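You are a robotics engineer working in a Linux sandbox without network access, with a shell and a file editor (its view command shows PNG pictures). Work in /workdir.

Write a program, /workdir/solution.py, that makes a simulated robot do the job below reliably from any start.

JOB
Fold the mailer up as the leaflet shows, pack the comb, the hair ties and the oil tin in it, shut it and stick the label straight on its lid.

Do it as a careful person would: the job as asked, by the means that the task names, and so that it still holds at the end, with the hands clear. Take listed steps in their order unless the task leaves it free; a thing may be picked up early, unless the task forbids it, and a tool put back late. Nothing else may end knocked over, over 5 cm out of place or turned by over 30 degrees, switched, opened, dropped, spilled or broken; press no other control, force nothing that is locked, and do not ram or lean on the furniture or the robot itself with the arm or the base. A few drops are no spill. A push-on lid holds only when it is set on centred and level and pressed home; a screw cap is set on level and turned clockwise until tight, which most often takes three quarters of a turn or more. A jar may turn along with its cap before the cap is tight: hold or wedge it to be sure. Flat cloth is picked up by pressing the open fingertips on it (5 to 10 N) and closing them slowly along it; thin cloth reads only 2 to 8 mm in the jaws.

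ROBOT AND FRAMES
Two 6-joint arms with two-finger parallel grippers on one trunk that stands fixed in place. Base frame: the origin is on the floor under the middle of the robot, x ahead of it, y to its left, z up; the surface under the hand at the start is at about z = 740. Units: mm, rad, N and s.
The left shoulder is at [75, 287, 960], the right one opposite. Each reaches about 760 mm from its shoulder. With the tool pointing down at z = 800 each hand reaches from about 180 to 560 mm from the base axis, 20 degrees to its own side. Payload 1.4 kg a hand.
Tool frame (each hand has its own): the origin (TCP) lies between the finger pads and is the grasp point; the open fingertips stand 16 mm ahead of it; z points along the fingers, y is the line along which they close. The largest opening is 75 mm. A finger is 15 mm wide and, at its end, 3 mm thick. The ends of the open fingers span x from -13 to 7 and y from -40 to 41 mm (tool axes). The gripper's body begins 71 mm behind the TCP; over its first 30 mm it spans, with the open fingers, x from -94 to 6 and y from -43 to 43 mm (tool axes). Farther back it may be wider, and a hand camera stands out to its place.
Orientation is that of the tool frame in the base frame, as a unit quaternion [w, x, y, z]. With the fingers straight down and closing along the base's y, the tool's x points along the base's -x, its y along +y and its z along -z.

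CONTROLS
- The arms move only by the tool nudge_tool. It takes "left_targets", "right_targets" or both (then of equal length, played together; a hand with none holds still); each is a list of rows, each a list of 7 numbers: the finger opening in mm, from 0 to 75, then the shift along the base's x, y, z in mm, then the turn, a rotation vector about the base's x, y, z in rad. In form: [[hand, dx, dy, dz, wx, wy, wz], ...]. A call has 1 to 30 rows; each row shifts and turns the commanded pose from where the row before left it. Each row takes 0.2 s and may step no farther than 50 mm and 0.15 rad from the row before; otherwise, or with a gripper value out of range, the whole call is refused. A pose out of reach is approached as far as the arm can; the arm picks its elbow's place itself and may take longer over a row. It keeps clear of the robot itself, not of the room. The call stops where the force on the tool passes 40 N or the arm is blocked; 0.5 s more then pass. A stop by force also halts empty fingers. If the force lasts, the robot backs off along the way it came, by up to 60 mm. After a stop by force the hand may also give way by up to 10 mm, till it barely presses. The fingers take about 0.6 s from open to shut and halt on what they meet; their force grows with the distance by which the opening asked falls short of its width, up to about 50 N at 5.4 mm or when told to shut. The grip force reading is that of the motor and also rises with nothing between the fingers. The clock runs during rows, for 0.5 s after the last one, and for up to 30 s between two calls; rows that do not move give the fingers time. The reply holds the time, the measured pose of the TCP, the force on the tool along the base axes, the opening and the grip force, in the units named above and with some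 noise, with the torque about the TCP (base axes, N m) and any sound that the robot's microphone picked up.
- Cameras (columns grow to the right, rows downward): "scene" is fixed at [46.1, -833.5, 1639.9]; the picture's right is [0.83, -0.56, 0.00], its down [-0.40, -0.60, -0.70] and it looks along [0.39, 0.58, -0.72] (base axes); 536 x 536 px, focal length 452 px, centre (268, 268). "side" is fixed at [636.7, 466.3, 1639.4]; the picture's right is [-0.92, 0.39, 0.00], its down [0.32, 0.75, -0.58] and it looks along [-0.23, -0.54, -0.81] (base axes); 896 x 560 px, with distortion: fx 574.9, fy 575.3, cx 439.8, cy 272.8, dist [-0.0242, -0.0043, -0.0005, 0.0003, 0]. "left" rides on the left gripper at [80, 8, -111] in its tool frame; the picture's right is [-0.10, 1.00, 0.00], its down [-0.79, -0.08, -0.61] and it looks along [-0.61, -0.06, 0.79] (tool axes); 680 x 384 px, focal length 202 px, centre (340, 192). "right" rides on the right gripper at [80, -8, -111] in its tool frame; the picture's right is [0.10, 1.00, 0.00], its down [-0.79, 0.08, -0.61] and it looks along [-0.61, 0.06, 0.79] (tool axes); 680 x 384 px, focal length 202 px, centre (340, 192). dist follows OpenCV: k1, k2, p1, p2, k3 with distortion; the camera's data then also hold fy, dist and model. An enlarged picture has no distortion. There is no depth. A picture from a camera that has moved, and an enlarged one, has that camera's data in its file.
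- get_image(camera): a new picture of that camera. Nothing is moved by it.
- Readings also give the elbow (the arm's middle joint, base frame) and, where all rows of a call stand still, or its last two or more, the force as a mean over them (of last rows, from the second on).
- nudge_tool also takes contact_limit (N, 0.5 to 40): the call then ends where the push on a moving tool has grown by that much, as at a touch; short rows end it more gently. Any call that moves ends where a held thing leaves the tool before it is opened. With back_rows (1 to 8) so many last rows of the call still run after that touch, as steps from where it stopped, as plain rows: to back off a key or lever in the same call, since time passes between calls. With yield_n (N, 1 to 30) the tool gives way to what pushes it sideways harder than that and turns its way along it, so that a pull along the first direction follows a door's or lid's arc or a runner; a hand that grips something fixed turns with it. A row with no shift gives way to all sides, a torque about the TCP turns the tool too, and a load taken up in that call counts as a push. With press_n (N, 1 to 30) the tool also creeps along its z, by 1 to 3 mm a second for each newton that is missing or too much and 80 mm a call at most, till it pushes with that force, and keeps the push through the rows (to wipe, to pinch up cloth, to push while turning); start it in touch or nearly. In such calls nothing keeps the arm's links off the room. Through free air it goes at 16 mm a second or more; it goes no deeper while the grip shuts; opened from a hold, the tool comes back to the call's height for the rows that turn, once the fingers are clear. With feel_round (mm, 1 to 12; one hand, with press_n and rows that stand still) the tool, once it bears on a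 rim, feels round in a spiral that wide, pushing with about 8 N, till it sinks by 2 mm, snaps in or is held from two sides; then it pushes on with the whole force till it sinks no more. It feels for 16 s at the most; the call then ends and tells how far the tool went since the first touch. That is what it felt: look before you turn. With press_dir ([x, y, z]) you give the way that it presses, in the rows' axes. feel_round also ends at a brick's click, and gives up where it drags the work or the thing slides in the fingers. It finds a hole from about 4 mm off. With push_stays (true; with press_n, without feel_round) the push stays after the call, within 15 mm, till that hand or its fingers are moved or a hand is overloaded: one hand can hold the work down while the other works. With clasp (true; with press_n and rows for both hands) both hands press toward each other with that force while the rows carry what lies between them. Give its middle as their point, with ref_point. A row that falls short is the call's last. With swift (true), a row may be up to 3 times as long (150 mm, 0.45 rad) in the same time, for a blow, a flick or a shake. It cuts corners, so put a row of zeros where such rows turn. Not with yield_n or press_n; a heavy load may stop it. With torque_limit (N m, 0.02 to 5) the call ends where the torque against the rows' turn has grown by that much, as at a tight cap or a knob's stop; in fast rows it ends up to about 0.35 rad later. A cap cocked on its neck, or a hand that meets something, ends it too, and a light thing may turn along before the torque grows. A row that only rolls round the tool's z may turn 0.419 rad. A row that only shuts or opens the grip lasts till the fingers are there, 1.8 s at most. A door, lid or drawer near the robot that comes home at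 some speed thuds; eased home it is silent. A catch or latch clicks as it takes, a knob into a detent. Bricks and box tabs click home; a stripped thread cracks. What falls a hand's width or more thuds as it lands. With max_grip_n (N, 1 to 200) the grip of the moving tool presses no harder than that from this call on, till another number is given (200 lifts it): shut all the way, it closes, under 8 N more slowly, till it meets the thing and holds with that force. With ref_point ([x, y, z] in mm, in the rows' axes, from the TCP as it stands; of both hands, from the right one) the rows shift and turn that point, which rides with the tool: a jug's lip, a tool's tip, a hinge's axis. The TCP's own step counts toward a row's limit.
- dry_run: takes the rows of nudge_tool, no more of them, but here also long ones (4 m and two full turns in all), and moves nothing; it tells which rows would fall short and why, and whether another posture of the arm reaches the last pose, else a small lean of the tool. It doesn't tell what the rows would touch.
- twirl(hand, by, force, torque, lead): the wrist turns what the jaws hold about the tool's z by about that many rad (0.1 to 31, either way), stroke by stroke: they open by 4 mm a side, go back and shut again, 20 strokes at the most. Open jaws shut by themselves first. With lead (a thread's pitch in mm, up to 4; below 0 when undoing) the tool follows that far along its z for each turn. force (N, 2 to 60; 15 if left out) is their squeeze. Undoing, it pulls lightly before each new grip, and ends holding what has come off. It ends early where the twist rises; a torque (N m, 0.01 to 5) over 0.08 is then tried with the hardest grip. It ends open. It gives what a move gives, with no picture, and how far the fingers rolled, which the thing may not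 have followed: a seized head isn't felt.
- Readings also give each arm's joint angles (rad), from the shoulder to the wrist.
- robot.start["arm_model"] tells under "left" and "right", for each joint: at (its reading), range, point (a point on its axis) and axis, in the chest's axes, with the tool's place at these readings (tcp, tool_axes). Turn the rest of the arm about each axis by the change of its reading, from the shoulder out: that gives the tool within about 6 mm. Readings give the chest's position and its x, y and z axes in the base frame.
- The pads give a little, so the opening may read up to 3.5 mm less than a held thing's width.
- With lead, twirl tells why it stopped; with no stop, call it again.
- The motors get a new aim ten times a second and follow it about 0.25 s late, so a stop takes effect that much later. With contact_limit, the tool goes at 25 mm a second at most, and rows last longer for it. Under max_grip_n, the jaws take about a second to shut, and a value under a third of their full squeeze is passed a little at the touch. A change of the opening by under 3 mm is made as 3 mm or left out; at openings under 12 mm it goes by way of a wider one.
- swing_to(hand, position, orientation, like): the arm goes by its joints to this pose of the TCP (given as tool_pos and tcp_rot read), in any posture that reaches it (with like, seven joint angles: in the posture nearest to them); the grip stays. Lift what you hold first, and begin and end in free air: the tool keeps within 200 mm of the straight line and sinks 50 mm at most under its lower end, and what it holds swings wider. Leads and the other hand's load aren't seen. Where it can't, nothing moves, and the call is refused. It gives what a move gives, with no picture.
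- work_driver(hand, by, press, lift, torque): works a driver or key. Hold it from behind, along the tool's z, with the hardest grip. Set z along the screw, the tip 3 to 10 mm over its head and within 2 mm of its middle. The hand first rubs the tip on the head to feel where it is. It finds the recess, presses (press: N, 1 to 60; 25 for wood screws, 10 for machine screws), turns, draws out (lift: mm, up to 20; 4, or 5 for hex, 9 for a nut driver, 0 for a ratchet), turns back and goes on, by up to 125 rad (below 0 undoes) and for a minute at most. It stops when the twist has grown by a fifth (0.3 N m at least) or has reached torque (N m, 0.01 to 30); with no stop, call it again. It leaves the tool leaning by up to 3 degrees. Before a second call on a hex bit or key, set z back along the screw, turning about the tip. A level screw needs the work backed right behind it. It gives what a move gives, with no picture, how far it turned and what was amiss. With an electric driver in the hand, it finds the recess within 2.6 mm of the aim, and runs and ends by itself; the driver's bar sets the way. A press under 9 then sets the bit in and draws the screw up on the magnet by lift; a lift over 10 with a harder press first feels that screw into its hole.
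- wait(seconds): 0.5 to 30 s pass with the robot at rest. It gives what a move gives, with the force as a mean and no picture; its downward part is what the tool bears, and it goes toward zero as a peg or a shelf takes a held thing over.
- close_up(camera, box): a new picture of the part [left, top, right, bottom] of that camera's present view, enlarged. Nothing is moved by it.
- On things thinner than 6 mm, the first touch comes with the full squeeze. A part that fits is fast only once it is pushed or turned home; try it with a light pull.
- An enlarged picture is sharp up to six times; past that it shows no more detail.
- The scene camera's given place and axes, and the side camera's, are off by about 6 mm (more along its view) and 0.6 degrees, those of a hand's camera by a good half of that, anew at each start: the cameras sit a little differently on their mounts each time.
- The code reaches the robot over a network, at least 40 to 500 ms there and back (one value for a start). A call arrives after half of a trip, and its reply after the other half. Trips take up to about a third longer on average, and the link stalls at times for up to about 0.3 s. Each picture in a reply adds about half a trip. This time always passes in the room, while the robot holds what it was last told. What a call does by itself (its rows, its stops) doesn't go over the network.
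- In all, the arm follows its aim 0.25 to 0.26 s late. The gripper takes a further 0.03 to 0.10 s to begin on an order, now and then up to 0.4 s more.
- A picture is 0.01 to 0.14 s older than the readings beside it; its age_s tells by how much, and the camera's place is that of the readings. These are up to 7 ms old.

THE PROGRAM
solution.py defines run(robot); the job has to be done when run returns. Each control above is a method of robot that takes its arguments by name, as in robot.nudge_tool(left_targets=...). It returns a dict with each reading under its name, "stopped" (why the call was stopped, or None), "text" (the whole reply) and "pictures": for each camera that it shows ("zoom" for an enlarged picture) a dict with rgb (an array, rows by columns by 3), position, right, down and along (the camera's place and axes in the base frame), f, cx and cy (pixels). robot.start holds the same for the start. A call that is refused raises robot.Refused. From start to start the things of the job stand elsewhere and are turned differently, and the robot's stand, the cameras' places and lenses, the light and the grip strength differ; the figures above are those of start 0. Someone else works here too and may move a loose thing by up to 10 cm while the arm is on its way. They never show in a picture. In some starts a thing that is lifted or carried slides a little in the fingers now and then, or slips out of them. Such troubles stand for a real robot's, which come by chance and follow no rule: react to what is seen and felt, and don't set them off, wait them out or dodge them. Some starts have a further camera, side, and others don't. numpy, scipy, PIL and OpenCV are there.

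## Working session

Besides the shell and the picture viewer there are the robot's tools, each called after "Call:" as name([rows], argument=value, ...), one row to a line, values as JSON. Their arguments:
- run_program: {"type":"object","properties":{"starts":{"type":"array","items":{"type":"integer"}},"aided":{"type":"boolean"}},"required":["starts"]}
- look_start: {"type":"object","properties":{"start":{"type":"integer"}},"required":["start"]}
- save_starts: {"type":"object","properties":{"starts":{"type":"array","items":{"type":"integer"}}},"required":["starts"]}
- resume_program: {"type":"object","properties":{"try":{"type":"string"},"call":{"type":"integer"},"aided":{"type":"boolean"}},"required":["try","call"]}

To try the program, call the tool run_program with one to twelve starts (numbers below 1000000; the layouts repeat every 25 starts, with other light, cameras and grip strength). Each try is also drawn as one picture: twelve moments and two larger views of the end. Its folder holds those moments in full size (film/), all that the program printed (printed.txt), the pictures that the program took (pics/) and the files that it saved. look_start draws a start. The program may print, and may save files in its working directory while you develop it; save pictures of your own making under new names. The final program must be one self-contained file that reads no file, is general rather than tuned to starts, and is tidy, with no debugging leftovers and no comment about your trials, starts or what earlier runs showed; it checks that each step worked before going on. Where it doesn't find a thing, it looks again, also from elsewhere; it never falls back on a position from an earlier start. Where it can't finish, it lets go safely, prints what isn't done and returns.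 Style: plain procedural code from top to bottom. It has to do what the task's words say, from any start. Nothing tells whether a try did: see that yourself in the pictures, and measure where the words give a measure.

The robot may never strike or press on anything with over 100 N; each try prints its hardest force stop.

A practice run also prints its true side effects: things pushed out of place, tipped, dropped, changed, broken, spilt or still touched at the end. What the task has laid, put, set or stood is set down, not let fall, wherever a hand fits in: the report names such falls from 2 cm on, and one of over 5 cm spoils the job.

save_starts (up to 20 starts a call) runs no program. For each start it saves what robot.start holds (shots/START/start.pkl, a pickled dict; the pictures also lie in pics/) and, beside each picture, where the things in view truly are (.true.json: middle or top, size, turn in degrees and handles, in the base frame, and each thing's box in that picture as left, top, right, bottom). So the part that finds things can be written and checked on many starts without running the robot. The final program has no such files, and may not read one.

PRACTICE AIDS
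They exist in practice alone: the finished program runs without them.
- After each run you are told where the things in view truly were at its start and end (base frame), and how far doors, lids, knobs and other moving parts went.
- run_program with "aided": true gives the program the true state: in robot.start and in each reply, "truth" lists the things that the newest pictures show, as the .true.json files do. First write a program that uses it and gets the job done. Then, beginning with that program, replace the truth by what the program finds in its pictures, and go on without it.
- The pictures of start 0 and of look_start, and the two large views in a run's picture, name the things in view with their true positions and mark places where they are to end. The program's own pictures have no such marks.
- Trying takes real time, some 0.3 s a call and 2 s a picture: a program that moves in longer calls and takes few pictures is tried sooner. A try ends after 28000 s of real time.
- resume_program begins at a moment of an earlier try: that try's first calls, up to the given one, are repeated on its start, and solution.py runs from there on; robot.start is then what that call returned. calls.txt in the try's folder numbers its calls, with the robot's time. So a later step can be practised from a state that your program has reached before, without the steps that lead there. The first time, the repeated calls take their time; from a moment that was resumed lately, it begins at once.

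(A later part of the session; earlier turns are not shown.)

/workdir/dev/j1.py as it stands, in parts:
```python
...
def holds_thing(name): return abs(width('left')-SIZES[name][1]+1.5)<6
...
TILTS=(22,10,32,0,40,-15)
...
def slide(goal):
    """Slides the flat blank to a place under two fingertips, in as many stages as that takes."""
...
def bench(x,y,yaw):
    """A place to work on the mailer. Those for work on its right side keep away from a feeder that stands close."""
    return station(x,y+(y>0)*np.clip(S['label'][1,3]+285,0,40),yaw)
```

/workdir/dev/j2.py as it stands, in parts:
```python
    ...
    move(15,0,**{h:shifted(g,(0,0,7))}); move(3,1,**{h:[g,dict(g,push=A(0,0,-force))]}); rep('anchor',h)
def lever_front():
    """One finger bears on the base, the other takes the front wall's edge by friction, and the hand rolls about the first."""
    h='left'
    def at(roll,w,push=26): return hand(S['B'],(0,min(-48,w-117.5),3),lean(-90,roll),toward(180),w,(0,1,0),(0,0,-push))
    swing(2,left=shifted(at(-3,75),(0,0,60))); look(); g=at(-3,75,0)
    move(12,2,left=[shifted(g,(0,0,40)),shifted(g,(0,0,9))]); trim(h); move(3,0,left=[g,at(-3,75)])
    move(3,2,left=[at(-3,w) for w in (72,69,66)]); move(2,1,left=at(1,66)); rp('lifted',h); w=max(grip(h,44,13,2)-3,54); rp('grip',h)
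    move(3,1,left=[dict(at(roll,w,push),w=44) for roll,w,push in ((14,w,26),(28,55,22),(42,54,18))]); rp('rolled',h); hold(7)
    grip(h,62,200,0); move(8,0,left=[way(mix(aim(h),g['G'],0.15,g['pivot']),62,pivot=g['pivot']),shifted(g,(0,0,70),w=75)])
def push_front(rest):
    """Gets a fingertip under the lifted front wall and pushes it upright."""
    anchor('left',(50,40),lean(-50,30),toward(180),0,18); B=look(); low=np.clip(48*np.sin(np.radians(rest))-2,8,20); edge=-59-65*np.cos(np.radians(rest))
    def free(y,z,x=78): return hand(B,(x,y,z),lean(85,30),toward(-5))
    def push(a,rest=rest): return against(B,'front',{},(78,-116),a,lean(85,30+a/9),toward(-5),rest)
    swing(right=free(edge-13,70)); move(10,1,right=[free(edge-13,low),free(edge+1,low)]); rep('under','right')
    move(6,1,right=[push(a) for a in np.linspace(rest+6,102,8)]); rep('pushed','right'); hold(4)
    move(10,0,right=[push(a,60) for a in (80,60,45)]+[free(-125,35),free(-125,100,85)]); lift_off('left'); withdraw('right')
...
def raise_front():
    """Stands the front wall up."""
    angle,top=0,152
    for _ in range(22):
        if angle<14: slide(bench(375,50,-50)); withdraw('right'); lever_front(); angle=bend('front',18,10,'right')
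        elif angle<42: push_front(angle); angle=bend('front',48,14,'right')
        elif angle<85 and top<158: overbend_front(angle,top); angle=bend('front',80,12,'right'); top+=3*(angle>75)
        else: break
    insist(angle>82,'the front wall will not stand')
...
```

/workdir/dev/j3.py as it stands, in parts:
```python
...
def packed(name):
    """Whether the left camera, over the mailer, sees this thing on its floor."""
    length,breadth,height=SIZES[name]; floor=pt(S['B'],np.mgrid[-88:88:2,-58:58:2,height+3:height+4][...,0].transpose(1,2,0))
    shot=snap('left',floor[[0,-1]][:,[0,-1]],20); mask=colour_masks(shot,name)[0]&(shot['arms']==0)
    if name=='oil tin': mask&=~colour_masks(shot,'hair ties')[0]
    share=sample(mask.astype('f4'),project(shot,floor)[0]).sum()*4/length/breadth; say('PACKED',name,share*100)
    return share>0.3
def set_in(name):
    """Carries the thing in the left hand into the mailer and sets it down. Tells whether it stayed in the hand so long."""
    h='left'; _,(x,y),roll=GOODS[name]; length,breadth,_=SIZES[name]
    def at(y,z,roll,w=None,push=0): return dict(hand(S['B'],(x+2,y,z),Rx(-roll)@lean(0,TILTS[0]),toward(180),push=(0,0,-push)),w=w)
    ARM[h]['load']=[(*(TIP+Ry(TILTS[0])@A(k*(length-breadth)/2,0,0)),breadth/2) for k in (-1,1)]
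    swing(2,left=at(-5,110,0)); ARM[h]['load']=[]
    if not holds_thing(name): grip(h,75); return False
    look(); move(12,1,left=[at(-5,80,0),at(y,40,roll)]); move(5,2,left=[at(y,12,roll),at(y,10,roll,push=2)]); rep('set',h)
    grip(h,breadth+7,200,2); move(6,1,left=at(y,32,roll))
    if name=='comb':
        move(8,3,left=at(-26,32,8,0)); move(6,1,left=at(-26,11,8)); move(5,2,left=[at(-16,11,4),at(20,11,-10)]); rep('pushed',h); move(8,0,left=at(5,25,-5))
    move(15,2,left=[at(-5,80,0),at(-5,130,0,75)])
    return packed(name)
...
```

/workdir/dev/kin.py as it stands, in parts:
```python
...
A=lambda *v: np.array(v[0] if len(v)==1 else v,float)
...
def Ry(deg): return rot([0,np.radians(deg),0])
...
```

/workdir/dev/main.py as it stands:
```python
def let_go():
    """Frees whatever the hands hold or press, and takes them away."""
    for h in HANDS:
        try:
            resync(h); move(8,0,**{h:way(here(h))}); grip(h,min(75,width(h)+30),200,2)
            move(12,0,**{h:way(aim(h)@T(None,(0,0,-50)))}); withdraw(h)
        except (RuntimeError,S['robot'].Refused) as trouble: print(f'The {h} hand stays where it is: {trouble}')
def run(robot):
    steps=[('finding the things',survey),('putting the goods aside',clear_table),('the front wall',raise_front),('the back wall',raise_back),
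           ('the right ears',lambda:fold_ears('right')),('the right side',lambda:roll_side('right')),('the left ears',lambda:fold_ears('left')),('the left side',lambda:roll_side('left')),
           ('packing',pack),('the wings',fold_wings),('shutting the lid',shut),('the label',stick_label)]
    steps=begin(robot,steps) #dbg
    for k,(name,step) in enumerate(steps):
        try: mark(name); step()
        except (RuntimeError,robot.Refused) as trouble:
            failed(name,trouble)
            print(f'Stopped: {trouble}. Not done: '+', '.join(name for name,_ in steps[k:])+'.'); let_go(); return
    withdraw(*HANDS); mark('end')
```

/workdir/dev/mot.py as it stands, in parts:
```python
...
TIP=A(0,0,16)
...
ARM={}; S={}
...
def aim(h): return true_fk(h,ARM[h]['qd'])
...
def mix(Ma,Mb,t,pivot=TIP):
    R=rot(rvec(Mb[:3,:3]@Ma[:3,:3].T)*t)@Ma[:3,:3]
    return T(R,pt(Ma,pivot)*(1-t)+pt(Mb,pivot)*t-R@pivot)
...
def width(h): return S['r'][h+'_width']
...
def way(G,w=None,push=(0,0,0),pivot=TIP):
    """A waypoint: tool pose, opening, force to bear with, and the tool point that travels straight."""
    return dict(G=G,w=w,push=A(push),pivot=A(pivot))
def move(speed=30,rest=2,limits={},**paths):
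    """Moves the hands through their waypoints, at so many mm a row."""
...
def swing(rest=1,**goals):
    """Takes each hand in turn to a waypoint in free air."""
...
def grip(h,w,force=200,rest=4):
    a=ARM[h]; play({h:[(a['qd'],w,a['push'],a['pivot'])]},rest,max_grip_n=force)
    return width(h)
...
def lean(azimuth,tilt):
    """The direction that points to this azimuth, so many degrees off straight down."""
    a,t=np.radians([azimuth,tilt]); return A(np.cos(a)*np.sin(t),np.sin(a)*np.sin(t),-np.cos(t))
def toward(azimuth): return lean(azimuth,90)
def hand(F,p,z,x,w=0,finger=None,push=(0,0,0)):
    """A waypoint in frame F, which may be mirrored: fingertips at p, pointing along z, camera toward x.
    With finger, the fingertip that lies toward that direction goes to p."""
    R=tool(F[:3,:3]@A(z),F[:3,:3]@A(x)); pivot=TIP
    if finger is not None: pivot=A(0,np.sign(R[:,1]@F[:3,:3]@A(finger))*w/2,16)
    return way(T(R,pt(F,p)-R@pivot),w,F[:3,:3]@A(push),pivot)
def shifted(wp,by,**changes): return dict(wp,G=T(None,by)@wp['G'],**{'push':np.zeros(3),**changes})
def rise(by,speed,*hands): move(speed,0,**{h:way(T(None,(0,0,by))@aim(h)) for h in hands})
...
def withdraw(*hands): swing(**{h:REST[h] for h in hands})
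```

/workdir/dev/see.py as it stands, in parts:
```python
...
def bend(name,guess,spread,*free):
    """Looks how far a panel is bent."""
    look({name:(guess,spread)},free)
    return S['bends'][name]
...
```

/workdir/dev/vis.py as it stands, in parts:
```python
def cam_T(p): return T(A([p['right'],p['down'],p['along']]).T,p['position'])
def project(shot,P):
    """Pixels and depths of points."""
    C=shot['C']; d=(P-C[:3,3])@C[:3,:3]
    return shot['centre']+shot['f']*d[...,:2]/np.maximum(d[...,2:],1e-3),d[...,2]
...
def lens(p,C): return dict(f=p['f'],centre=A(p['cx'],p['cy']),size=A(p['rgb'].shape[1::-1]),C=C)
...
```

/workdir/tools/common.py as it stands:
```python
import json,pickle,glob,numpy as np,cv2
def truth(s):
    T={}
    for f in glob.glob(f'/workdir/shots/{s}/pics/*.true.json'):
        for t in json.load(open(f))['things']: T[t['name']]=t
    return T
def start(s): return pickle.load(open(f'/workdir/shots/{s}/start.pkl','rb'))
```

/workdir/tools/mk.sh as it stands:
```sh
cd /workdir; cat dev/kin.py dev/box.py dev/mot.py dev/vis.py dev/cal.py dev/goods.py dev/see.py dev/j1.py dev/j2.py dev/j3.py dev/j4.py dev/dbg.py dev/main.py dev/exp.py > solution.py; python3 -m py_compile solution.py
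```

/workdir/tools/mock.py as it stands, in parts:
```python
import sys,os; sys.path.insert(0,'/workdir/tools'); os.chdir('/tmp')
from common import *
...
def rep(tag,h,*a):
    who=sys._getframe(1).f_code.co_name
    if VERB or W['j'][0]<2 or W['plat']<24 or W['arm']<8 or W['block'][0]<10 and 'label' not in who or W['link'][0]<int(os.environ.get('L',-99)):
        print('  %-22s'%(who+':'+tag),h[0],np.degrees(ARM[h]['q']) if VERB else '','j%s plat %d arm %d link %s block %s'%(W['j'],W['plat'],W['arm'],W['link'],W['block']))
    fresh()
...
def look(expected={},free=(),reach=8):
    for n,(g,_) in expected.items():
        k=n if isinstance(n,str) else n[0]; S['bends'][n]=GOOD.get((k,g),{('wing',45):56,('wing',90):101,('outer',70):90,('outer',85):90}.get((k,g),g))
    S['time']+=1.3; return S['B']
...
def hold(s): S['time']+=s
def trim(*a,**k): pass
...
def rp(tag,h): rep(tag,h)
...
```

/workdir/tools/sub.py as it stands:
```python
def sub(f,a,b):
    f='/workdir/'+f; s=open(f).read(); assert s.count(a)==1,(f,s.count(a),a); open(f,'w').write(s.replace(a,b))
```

```bash
cd /workdir; python3 tools/log.py 087 'TRY' | grep -v LOOK | sed -E 's/^[0-9/]+ //' | cut -c1-100
```

```text
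== 087_start221
TRY -3 1 66 26 0
down -1.6 -3,-89,-2 e -3,-4,-3 F 0,2,29 w 74.5 0.3 B 0,0,1 
closed -1.8 -3,-87,-2 e -3,-3,-3 F 0,1,28 w 67.1 1.9 B 0,-1,1 
lifted 1.3 -2,-84,1 e -2,0,-3 F 1,0,22 w 66.7 0.7 B 0,-1,1 
grip 1.4 -2,-80,1 e -2,5,-3 F 2,3,22 w 44.5 1.2 B 0,-5,1 
five 3.3 -1,-80,2 e -1,10,-4 F -3,2,19 w 44.5 0.3 B 0,-5,1 
TRY -4.5 -0.5 66 26 0
down -1.8 -1,-89,-2 e -1,-3,-2 F 0,6,27 w 73.7 0.1 B 0,0,0 
closed -1.9 -1,-88,-2 e -1,-4,-2 F 0,2,27 w 67.1 6.7 B 0,-2,0 
lifted 0.3 -1,-85,0 e -1,-1,-3 F 1,1,22 w 65.9 0.5 B 0,-2,0 
grip 0.5 -1,-85,0 e -1,-1,-3 F 1,2,22 w 64.7 9.7 B 0,-2,0 
five 4.8 0,-81,3 e 0,6,-3 F -2,2,18 w 49.5 0.7 B 0,-5,0 
TRY -3 1 63 26 0
down -1.5 -3,-89,-2 e -3,-3,-3 F -1,3,29 w 74.1 0.2 B 0,0,0 
closed -1.8 -2,-86,-1 e -2,0,-3 F -1,3,27 w 65.9 15.3 B 0,-2,0 
lifted 0.5 -2,-83,0 e -2,3,-4 F 3,0,21 w 65.9 14.8 B 0,-2,0 fw=4
grip 0.7 -1,-84,1 e -1,2,-3 F 2,1,21 w 65.5 13.7 B 0,-2,0 fw=4
five 4.0 -1,-83,3 e -1,3,-3 F -2,0,23 w 65.5 12.6 B 0,-2,0 fw=8
TRY -4.5 -0.5 63 26 0
down -1.8 -2,-89,-2 e -2,-4,-2 F -1,5,28 w 74.5 0.0 B 0,0,0 
STOPPED stopped in row 3 (left hand): the force on the tool passed its limit at 40 N (the readings
closed -2.0 0,-88,-1 e 0,-2,-1 F -1,4,25 w 65.1 8.9 B -1,-2,0 
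lifted -0.7 -2,-86,-1 e -2,0,-4 F 2,1,22 w 64.7 8.0 B 0,-3,0 
grip -0.5 -1,-87,0 e -1,-1,-3 F 2,1,22 w 64.7 14.3 B 0,-3,0 
five 4.3 -1,-85,3 e -1,1,-3 F 0,0,23 w 64.4 13.3 B 0,-3,0 fw=7
TRY -6 -1 66 26 0
down -1.8 -2,-90,-3 e -2,-5,-2 F -1,6,31 w 74.1 0.0 B 0,0,0 
closed -2.0 0,-90,-2 e 0,-6,-1 F -1,5,29 w 66.7 5.2 B 0,-3,0 
lifted -0.7 0,-88,-1 e 0,-3,-3 F 2,1,23 w 65.9 2.0 B 0,-3,0 
grip -0.5 -1,-87,-1 e -1,-2,-3 F 1,1,23 w 64.0 14.4 B 0,-3,0 
five 4.3 -1,-86,3 e -1,1,-3 F 0,2,24 w 64.0 12.5 B 0,-3,0 fw=7
TRY -3 -1 66 26 0
down -1.6 -4,-90,-2 e -4,-5,-3 F 0,1,30 w 74.5 0.0 B 0,0,0 
STOPPED stopped in row 2 (left hand): the force on the tool passed its limit at 40 N (the readings
closed -1.8 -2,-89,-1 e -2,-4,-2 F -5,2,22 w 65.5 0.0 B 0,-1,0 
lifted -0.6 -3,-86,-1 e -3,-2,-3 F 0,1,23 w 65.9 0.9 B 0,-1,0 
STOPPED stopped in row 1 (left hand): the force on the tool passed its limit at 40 N (the readings
grip -0.1 -1,-88,-1 e -1,-4,-3 F -1,1,21 w 54.2 10.2 B 0,2,0 
five 3.6 -1,-85,1 e -1,6,-4 F 1,1,23 w 44.5 0.7 B 1,1,0 
TRY -4.5 -0.5 66 22 0
down -1.8 0,-89,-1 e 0,-4,-1 F 1,5,28 w 74.1 0.1 B -1,1,0 
closed -2.0 0,-89,-2 e 0,-4,-2 F -1,4,25 w 67.5 4.9 B 0,-2,0 
lifted -0.4 0,-86,0 e 0,-2,-3 F 2,0,19 w 66.3 1.1 B 0,-2,0 
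grip -0.3 -1,-86,0 e -1,-1,-3 F 0,0,19 w 64.0 13.0 B 0,-2,0 
five 3.8 0,-80,2 e 0,7,-4 F 2,2,18 w 44.1 0.1 B 0,-4,0 
TRY -3 1 66 26 2
down -1.6 -2,-90,-2 e -4,-4,-3 F -2,3,30 w 74.9 0.1 B 0,1,0 
closed -1.8 0,-88,-2 e -2,-3,-3 F -2,3,29 w 66.7 3.8 B 0,-2,0 
lifted 0.9 0,-85,0 e -2,0,-3 F 1,1,24 w 65.9 0.8 B 0,-2,0 
grip 1.1 0,-85,0 e -2,0,-3 F -1,1,23 w 64.7 8.4 B 0,-2,0 
five 3.9 0,-80,2 e -2,7,-4 F 0,2,20 w 46.0 0.0 B 1,-3,0 
TRY -3 1 66 26 -2
down -1.7 -5,-89,-3 e -3,-4,-4 F -2,2,30 w 74.5 0.0 B 0,0,0 
STOPPED stopped in row 3 (left hand): the force on the tool passed its limit at 40 N (the readings
closed -1.9 -3,-88,-1 e -1,-4,-2 F 2,2,23 w 65.9 2.1 B 0,-2,0 
lifted 1.1 -3,-86,1 e -1,-1,-3 F 2,1,23 w 65.9 2.1 B 0,-2,0 fw=4
grip 1.6 -3,-86,1 e -1,-2,-3 F 1,-1,22 w 65.1 10.8 B 0,-2,0 fw=4
five 4.5 -3,-85,3 e -1,1,-3 F 2,-1,24 w 64.4 15.0 B 0,-2,0 fw=7
slide [354.7 32.6] -51.0 [375. 50.] -50.0 {'left': (-55, 180), 'right': (0, -90)}
TRY -4.5 -2 63 22 0
down -1.7 -3,-89,-2 e -3,-4,-2 F -1,4,28 w 74.5 0.0 B -1,0,0 
STOPPED stopped in row 3 (left hand): the force on the tool passed its limit at 40 N (the readings
closed -2.1 -1,-88,-1 e -1,-2,-1 F -4,4,20 w 64.4 5.5 B 0,-3,0 
lifted -1.9 -1,-87,-1 e -1,-1,-3 F 0,1,16 w 64.4 4.9 B 0,-3,0 
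grip -1.7 -2,-87,-1 e -2,-2,-3 F -1,1,16 w 63.6 13.3 B 0,-3,0 
five 4.0 -1,-86,3 e -1,1,-3 F -2,0,18 w 63.6 11.9 B 0,-3,0 fw=7
TEXT ["left hand out of reach, approached as far as the arm can: row 1 (row 1: the arm can't take th
TRY -6 -2 63 22 0
down -1.8 -1,-90,-2 e -1,-5,-1 F 1,4,28 w 74.5 0.1 B -1,0,0 
closed -2.0 0,-90,-1 e 0,-5,-1 F 0,4,26 w 64.7 10.4 B 0,-3,0 
lifted -1.7 0,-87,-1 e 0,-1,-3 F 1,1,18 w 63.6 2.8 B 0,-3,0 
grip -1.6 0,-87,-1 e 0,-1,-3 F 2,0,18 w 62.8 12.7 B 0,-3,0 
five 4.1 0,-86,2 e 0,2,-3 F -1,0,16 w 62.4 11.6 B 0,-3,0 fw=7
TEXT ["left hand out of reach, approached as far as the arm can: row 1 (row 1: the arm can't take th
TRY -3 1 60 26 0
down -1.5 -2,-90,-2 e -2,-4,-3 F -2,2,28 w 74.5 0.1 B 0,0,0 
closed -1.7 -2,-88,-2 e -2,-1,-3 F 1,2,28 w 64.0 21.0 B 0,-2,0 
lifted 0.4 -1,-85,0 e -1,3,-3 F 1,1,23 w 64.0 20.2 B 0,-2,0 fw=3
grip 0.6 -1,-85,0 e -1,2,-3 F 0,0,22 w 63.6 9.9 B 0,-2,0 fw=3
five 4.3 -1,-85,3 e -1,2,-3 F -2,0,22 w 63.6 9.6 B 0,-2,0 fw=8
```

```bash
cd /workdir && grep TEXT runs/087_start221/out.txt | cut -c1-300; echo > dev/exp.py
cat > tools/e41.py <<'E'
import sys; sys.path.insert(0,'/workdir/tools')
from sub import sub
s=open('/workdir/dev/j2.py').read()
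i=s.index('def lever_front('); j=s.index('def push_front(')
s=s[:i]+'''def lever_front(x,dip):
    """One finger bears on the base, the other bites the front wall's edge in its notch, and the hand rolls about the first."""
    h='left'
    def at(roll,w,push=24): return hand(S['B'],(x,min(-48,w-117.5),3),lean(-90,roll),toward(180),w,(0,1,0),(0,0,-push))
    swing(2,left=shifted(at(dip,75),(0,0,60))); look(); g=at(dip,75,0)
    move(12,2,left=[shifted(g,(0,0,40)),shifted(g,(0,0,9))]); trim(h); move(3,0,left=[g,at(dip,75)])
    for steps in ((72,69,66),(63,),(60,)):
        move(3,2,left=[at(dip,w) for w in steps]); rp('closed',h)
        if S['r']['left_finger_force']>8: break
    move(2,1,left=at(dip+4,steps[-1])); rp('lifted',h); w=max(grip(h,44,13,2)-3,54); rp('grip',h)
    move(3,1,left=[dict(at(roll,w,push),w=44) for roll,w,push in ((14,w,25),(28,55,22),(42,54,18))]); rp('rolled',h); hold(7)
    grip(h,min(width(h)+8,66) if width(h)>54 else 62,200,0); move(8,0,left=[way(mix(aim(h),g['G'],0.15,g['pivot']),pivot=g['pivot']),shifted(g,(0,0,70),w=75)])
'''+s[j:]
s=s.replace("grip(h,min(width(h)+8,66) if width(h)>54 else 62,200,0); move(8,0,left=[way(mix(aim(h),g['G'],0.15,g['pivot']),pivot=g['pivot'])","grip(h,62,200,0); move(8,0,left=[way(mix(aim(h),g['G'],0.15,g['pivot']),62,pivot=g['pivot'])")
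open('/workdir/dev/j2.py','w').write(s)
sub('dev/j2.py',"""    angle,top=0,152
    for _ in range(22):
        if angle<14: slide(bench(375,50,-50)); withdraw('right'); lever_front(); angle=bend('front',18,10,'right')""","""    angle,top=0,152
    for attempt in range(22):
        if angle<14:
            slide(bench(375,50,-50)); withdraw('right'); lever_front((0,0,0,-2,2)[attempt%5],(-4,-4,-5,-3)[attempt%4])
            angle=bend('front',18,10,'right')""")
sub('dev/j3.py',"""    ARM[h]['load']=[(*(TIP+Ry(TILTS[0])@A(k*(length-breadth)/2,0,0)),breadth/2) for k in (-1,1)]
    swing(2,left=at(-5,110,0)); ARM[h]['load']=[]
    if not holds_thing(name): grip(h,75); return False
    look(); move(12,1,left=[at(-5,80,0),at(y,40,roll)]); move(5,2,left=[at(y,12,roll),at(y,10,roll,push=2)]); rep('set',h)
""","""    def beside(z): return shifted(at(-25,z,0),S['B'][:3,0]*(-125-length/2-x))
    for path in ([shifted(way(aim(h)),(0,-75,0)),beside(37)],[beside(98),at(-15,98,0)]):
        move(18,2,left=path)
        if not holds_thing(name): grip(h,75); rise(50,20,h); withdraw(h); return False
    look(); move(12,1,left=[at(-5,80,0),at(y,40,roll)]); move(5,2,left=[at(y,12,roll),at(y,10,roll,push=2)]); rep('set',h)
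""")
E
python3 tools/e41.py; sh tools/mk.sh; cat tools/mock.py | cut -c1-200
```

```text
407/602 TEXT ["left hand out of reach, approached as far as the arm can: row 1 (row 1: the arm can't take that pose from this posture; short by 0.0 mm and 0.105 rad)"]
428/635 TEXT ["left hand out of reach, approached as far as the arm can: row 1 (row 1: the arm can't take that pose from this posture; short by 0.0 mm and 0.087 rad)"]
import sys,os; sys.path.insert(0,'/workdir/tools'); os.chdir('/tmp')
from common import *
exec(open('/workdir/solution.py').read())
np.set_printoptions(suppress=True,linewidth=200,precision=0)
VERB=os.environ.get('V'); W={}
PART=['tip']*10+['body']*3+['stalk']*2+['cam']+['motor']*2+['link']*7
def fresh(): W.update(j=(99,),plat=999,arm=999,link=(999,),block=(999,))
def say(*a):
    if VERB or a[0] in('IK short','route','FAILED') or os.environ.get('S') and a[0]=='slide': print('  ',*a)
def play(tracks,rest=2,**k):
    for h,t in tracks.items():
        a=ARM[h]; Q=A([x[0] for x in t]); m=np.degrees(np.minimum(Q-a['lo'],a['hi']-Q)).min(0)
        W['j']=min(W['j'],(round(m.min()),h[0],int(m.argmin())+1)); g=k.get('max_grip_n',200); who=sys._getframe(2).f_code.co_name
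        a.update(q=Q[-1],qd=Q[-1],w=t[-1][1],push=t[-1][2],pivot=t[-1][3])
        if who=='take_up' and t[-1][1]==0: S['w']=SIZES[sys._getframe(2).f_locals['name']][1]
        elif t[-1][1]>3 and h=='left': S['w']=0
        S['r'][h+'_width']=max(t[-1][1],50 if g==13 else 2.5,S.get('w',0)*(h=='left')); S['time']+=0.2*(len(t)+rest)/len(tracks)+.7
        ld=a['load']; a['load']=[]; C,r=spheres(h,Q,a['w']); a['load']=ld; o=OTHER[h]; D,s=spheres(o,ARM[o]['q'][None],ARM[o]['w'])
        W['plat']=min(W['plat'],(distance(C,[PLATFORM])-r).min())
        if len(tracks)==1: W['arm']=min(W['arm'],((np.linalg.norm(C[:,:,None]-D[0],axis=-1)-s).min(-1)-r).min())
        for n,b in [(n,(S['B']@panel_frame(n,S['bends']),(*p[3].min(0),0),(*p[3].max(0),3))) for n,p in PANELS.items()]+[('table',(np.eye(4),(-999,-999,0),(1999,999,740)))]:
            d=(distance(C,[b])-r)[:,10:].min(0); W['link']=min(W['link'],(round(d.min()),h[0],PART[10+d.argmin()],nm(n)))
        for n,b in zip(('feeder','label','leaflet'),S['blocks']):
            d=(distance(C,[b])-r).min(0); W['block']=min(W['block'],(round(d.min()),h[0],PART[d.argmin()],n))
    return True
def rep(tag,h,*a):
    who=sys._getframe(1).f_code.co_name
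    if VERB or W['j'][0]<2 or W['plat']<24 or W['arm']<8 or W['block'][0]<10 and 'label' not in who or W['link'][0]<int(os.environ.get('L',-99)):
        print('  %-22s'%(who+':'+tag),h[0],np.degrees(ARM[h]['q']) if VERB else '','j%s plat %d arm %d link %s block %s'%(W['j'],W['plat'],W['arm'],W['link'],W['block']))
    fresh()
GOOD={('front',18):24,('front',48):54,('front',80):88,('back',35):42,('back',78):84,('flap',45):50,('lid',70):91,('flap',80):88}
def look(expected={},free=(),reach=8):
    for n,(g,_) in expected.items():
        k=n if isinstance(n,str) else n[0]; S['bends'][n]=GOOD.get((k,g),{('wing',45):56,('wing',90):101,('outer',70):90,('outer',85):90}.get((k,g),g))
    S['time']+=1.3; return S['B']
def find(name,near=None,free=()): return near if near is not None else S['goods'][name]
def hold(s): S['time']+=s
def trim(*a,**k): pass
def mark(*a): pass
def label_truth(*a): pass
def snaps(*a): return []
def see_label(F): return np.eye(4)
def to_end(): S['B']=station(393,-30,-55); S['bends']={**UP,'lid':90,'flap':90,**side_bends(1,90,90,90),**side_bends(-1,90,90,90),**{(n,s):90 for n in ('wing','front ear','back ear') for s in (1,-1)}}
def goods_truth(*a): pass
def rp(tag,h): rep(tag,h)
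_ps=press_side
def press_side(h,y): _ps(h,y); S['clicks']+=2
def init(s):
    class R: start=globals()['start'](s); Refused=KeyError
    S.clear(); setup(R); t=truth(s); P=lambda n:station(*t[n]['centre'][:2],t[n]['yaw']); S['B']=P('mailer'); S['time']=0
    for h in HANDS: q,e=solve(h,REST[h]['G']); ARM[h].update(q=q,qd=q)
    S['goods']={n:P(n) for n in GOODS}; find_feeder(P('label')); fresh()
if __name__=='__main__':
    names=sys.argv[1].split(';' if ';' in sys.argv[1] else ',')
    for s in map(int,sys.argv[2:]):
        init(s); t0=time.process_time(); print('layout',s)
        try:
            for n in names: eval(n if '(' in n else n+'()')
        except RuntimeError as e: print('  FAILED',e,[f.name for f in traceback.extract_tb(e.__traceback__)][1:])
        if VERB or os.environ.get('S'): print('  cpu %.0f time %.0f'%(time.process_time()-t0,S['time']),[np.r_[F[:2,3],heading(F[:3,0])] for F in S['goods'].values()])
```

```bash
cd /workdir && cat > tools/e42.py <<'E'
import sys; sys.path.insert(0,'/workdir/tools')
from sub import sub
sub('dev/j3.py',"""    def beside(z): return shifted(at(-25,z,0),S['B'][:3,0]*(-125-length/2-x))
    for path in ([shifted(way(aim(h)),(0,-75,0)),beside(37)],[beside(98),at(-15,98,0)]):
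        move(18,2,left=path)
        if not holds_thing(name): grip(h,75); rise(50,20,h); withdraw(h); return False
""","""    ARM[h]['load']=[(*(TIP+Ry(TILTS[0])@A(k*(length-breadth)/2,0,0)),breadth/2) for k in (-1,1)]
    swing(2,left=at(-5,110,0)); ARM[h]['load']=[]
    if not holds_thing(name): withdraw(h); grip(h,75); look(); return False
""")
sub('tools/mock.py',"('lid',70):91,","('lid',78):91,")
sub('tools/mock.py',"def rp(tag,h)","def packed(n): return True\ndef rp(tag,h)")
sub('tools/mock.py',"S['r'][h+'_width']=","S['r'][h+'_finger_force']=10; S['r'][h+'_width']=")
E
python3 tools/e42.py; sh tools/mk.sh; V=1 python3 tools/mock.py 'clear_table,raise_front' 21 | grep -E "lever|overb|push" | cut -c1-170;  python3 tools/mock.py "clear_table;raise_front;raise_back;fold_sides;pack;fold_wings;shut;S['bends'].update(lid=75);press_lid;stick_label" 21 | cut -c1-170
```

```text
  push_front:under       r [ 49.  21. 146. -17.  97. -78.] j(22, 'r', 4) plat 52 arm 138 link (77, 'r', 'body', 'front') block (93, 'r', 'motor', 'leaflet')
  push_front:pushed      r [ 48.  22. 139. -22.  99. -80.] j(28, 'r', 3) plat 64 arm 80 link (79, 'r', 'body', 'front') block (127, 'r', 'cam', 'leaflet')
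  overbend_front:round   l [ 62.  59.  66.  62. 121.  14.] j(7, 'l', 4) plat 57 arm 34 link (64, 'l', 'body', 'front') block (97, 'r', 'motor', 'leaflet')
  overbend_front:135     l [ 27.  59.  75.  61.  47. -21.] j(26, 'l', 4) plat 63 arm 75 link (64, 'l', 'body', 'front') block (129, 'l', 'motor', 'leaflet')
  overbend_front:top     l [ 22.  75.  57.  80.  34. -37.] j(8, 'l', 4) plat 167 arm 289 link (35, 'l', 'motor', 'lid') block (208, 'l', 'tip', 'leaflet')
  overbend_front:held    l [ 22.  75.  57.  80.  34. -37.] j(99,) plat 999 arm 999 link (999,) block (999,)
  overbend_front:off     l [49. 44. 70. 66. 90. -6.] j(13, 'l', 4) plat 107 arm 119 link (50, 'l', 'body', 'back') block (124, 'l', 'motor', 'leaflet')
layout 21
  crease:pinch           r  j(20, 'r', 4) plat 154 arm 140 link (55, 'r', 'body', 'wing+') block (-8, 'r', 'motor', 'leaflet')
  flatten_wing:at        r  j(26, 'r', 5) plat 70 arm 102 link (82, 'r', 'body', 'wing+') block (-4, 'r', 'motor', 'leaflet')
  flatten_wing:off       r  j(27, 'r', 5) plat 207 arm 73 link (25, 'r', 'body', 'flap') block (9, 'r', 'motor', 'leaflet')
  pin:anchor             r  j(15, 'r', 6) plat 157 arm 309 link (11, 'r', 'body', 'wing+') block (-34, 'r', 'motor', 'leaflet')
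  tuck_in:home           l  j(43, 'r', 5) plat 66 arm 77 link (44, 'l', 'cam', 'outer-') block (-34, 'r', 'motor', 'leaflet')
  peel:pinch label       r  j(17, 'l', 4) plat 39 arm 93 link (45, 'l', 'cam', 'outer-') block (-34, 'r', 'motor', 'leaflet')
```

```bash
cd /workdir && cat tools/common.py; python3 - <<'E'
import sys; sys.path.insert(0,'/workdir/tools')
from common import *
for s in range(25):
    t=truth(s); print(s,[ (n,[round(v) for v in x['centre'][:2]],round(x['yaw'])) for n,x in t.items() if n in('label','mailer') or 'leaf' in n])
print([n for n in t if 'mailer' not in n])
E
python3 tools/mock.py "raise_front;raise_back;fold_sides;fold_wings;shut;stick_label" $(seq 0 24) 2>&1 | grep -E "layout|block \(-|FAILED" | sed -E 's/ +j\(.*block/ /' | tr -s ' ' | tr '\n' ' ' | sed 's/layout/\nlayout/g' | cut -c1-330
```

```text
import json,pickle,glob,numpy as np,cv2
def truth(s):
    T={}
    for f in glob.glob(f'/workdir/shots/{s}/pics/*.true.json'):
        for t in json.load(open(f))['things']: T[t['name']]=t
    return T
def start(s): return pickle.load(open(f'/workdir/shots/{s}/start.pkl','rb'))
0 [('mailer', [277, -119], -109), ('label', [472, -350], -115)]
1 [('mailer', [413, -140], -100), ('label', [590, -444], -73)]
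2 [('mailer', [301, -119], -90), ('label', [447, -387], -57)]
3 [('mailer', [345, -126], -61), ('label', [529, -373], -83)]
4 [('mailer', [357, -96], -108), ('label', [526, -399], -72)]
5 [('mailer', [359, -80], -79), ('label', [570, -483], -78)]
6 [('mailer', [291, -47], -75), ('label', [375, -365], -63)]
7 [('mailer', [293, 45], -60), ('label', [438, -253], -118)]
8 [('mailer', [292, -73], -53), ('label', [487, -290], -102)]
9 [('mailer', [404, -16], 54), ('label', [373, -297], -101)]
10 [('mailer', [402, -47], -71), ('label', [477, -351], -95)]
11 [('mailer', [388, 136], -50), ('label', [729, 24], -41)]
12 [('mailer', [279, 59], -102), ('label', [524, -231], -83)]
13 [('mailer', [308, 137], -122), ('label', [506, -213], -126)]
14 [('mailer', [306, -66], -80), ('label', [482, -284], -115)]
15 [('mailer', [361, -56], -88), ('label', [603, -332], -82)]
16 [('mailer', [338, -103], -83), ('label', [379, -437], -67)]
17 [('mailer', [250, -3], -86), ('label', [502, -307], -88)]
18 [('mailer', [262, -7], -96), ('label', [468, -241], -98)]
19 [('mailer', [327, -105], -90), ('label', [491, -329], -103)]
20 [('mailer', [285, -35], -71), ('label', [554, -376], -77)]
21 [('mailer', [316, -50], -116), ('label', [344, -419], -76)]
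22 [('mailer', [313, -4], -68), ('label', [412, -304], -96)]
23 [('mailer', [361, 25], -91), ('label', [629, -253], -55)]
24 [('mailer', [494, 80], 149), ('label', [554, -303], -91)]
['comb', 'hair ties', 'oil tin', 'label']

layout 0  peel:pinch label r (-7, 'r', 'tip', 'label') 
layout 1  peel:pinch label r (-7, 'r', 'tip', 'label') 
layout 2  peel:pinch label r (-7, 'r', 'tip', 'label') 
layout 3  peel:pinch label r (-7, 'r', 'tip', 'label') 
layout 4  peel:pinch label r (-7, 'r', 'tip', 'label') 
layout 5  peel:pinch label r (-7, 'r', 'tip', 'label') 
layout 6  pin:anchor r (-17, 'r', 'motor', 'leaflet')  tuck_in:home l (-29, 'r', 'motor', 'leaflet')  peel:pinch label r (-20, 'r', 'motor', 'leaflet') 
layout 7  peel:pinch label r (-7, 'r', 'tip', 'label') 
layout 8  peel:pinch label r (-7, 'r', 'tip', 'label') 
layout 9  anchor:anchor r (-26, 'r', 'tip', 'leaflet')  overbend_back:done l (-26, 'r', 'tip', 'leaflet')  take_wall:wall l (-23, 'r', 'tip', 'leaflet')  pin:anchor r (-19, 'r', 'motor', 'leaflet')  tuck_in:home l (-31, 'r', 'motor', 'leaflet')  peel:pinch label r (-22, 'r', 'motor', 'leaflet') 
layout 10  peel:pinch label r (-7, 'r', 'tip', 'label') 
layout 11  peel:pinch label r (-6, 'r', 'tip', 'label') 
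layout 12  peel:pinch label r (-7, 'r', 'tip', 'label') 
layout 13  peel:pinch label r (-6, 'r', 'tip', 'label') 
layout 14  peel:pinch label r (-7, 'r', 'tip', 'label') 
layout 15  peel:pinch label r (-7, 'r', 'tip', 'label') 
layout 16  pin:anchor r (-13, 'r', 'motor', 'leaflet')  tuck_in:home l (-25, 'r', 'motor', 'leaflet')  peel:pinch label r (-16, 'r', 'motor', 'leaflet') 
layout 17  peel:pinch label r (-7, 'r', 'tip', 'label') 
layout 18  peel:pinch label r (-7, 'r', 'tip', 'label') 
layout 19  peel:pinch label r (-7, 'r', 'tip', 'label') 
layout 20  peel:pinch label r (-7, 'r', 'tip', 'label') 
layout 21  crease:pinch r (-8, 'r', 'motor', 'leaflet')  flatten_wing:at r (-4, 'r', 'motor', 'leaflet')  pin:anchor r (-34, 'r', 'motor', 'leaflet')  tuck_in:home l (-34, 'r', 'motor', 'leaflet')  peel:pinch label r (-34, 'r', 'motor', 'leaflet') 
layout 22  peel:pinch label r (-7, 'r', 'tip', 'label') 
layout 23  peel:pinch label r (-7, 'r', 'tip', 'label') 
layout 24  peel:pinch label r (-7, 'r', 'tip', 'label') 
```

```bash
cd /workdir && cat > tools/t37.py <<'E'
exec(open('/workdir/tools/off.py').read())
ims=[]
for s in (21,9,11):
    st=start(s); t=truth(s)
    for cam in ('scene','side'):
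        p=st['pictures'][cam]; im=p['rgb'][...,::-1].copy(); v=lens(p,cam_T(p)); x,y=t['label']['centre'][:2]
        def line(P,c):
            uv=project(v,A(P))[0].astype('i4'); cv2.polylines(im,[uv],False,c,1)
        line([(x+165,y-300,740),(x+165,y+220,740),(x+400,y+220,740)],(0,0,255)); line([(x+165,y+220,740),(x+165,y+220,1070)],(0,0,255))
        for gx in range(200,701,100): line([(gx,-400,740),(gx,500,740)],(255,200,0))
        for gy in range(-400,501,100): line([(200,gy,740),(700,gy,740)],(0,255,0) if gy==0 else (255,200,0))
        ims.append(cv2.resize(im,(int(im.shape[1]*560/im.shape[0]),560)))
cv2.imwrite('/workdir/view/a.png',np.vstack([np.hstack(ims[i:i+2]) for i in (0,2,4)]))
E
python3 tools/t37.py
```

```text
(no output)
```

View /workdir/view/a.png

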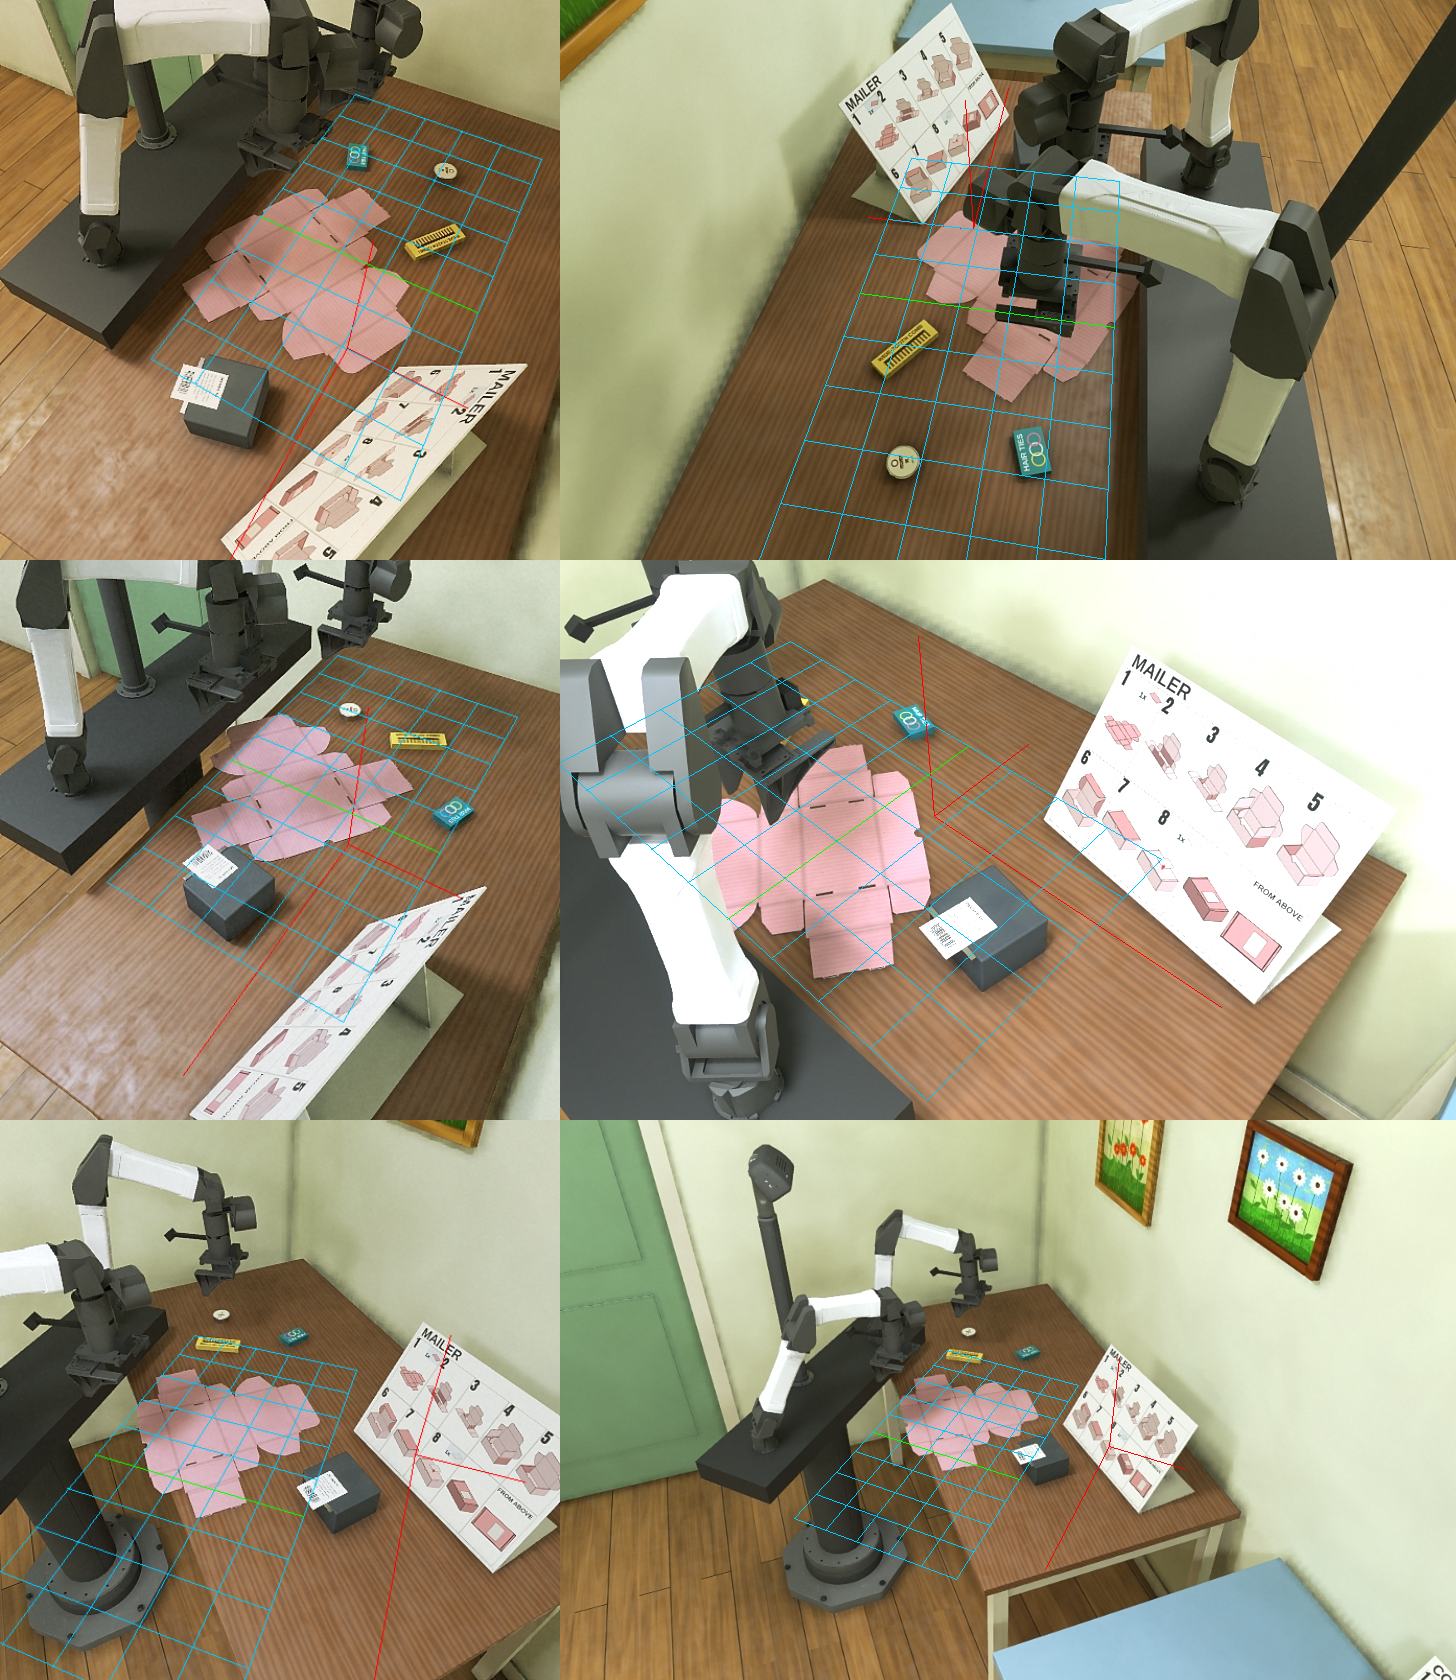

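```bash
cd /workdir && echo '{"halt":1}' > opt.json && sh tools/mk.sh && cp -r dev old/dev_088
```

```text
(no output)
```

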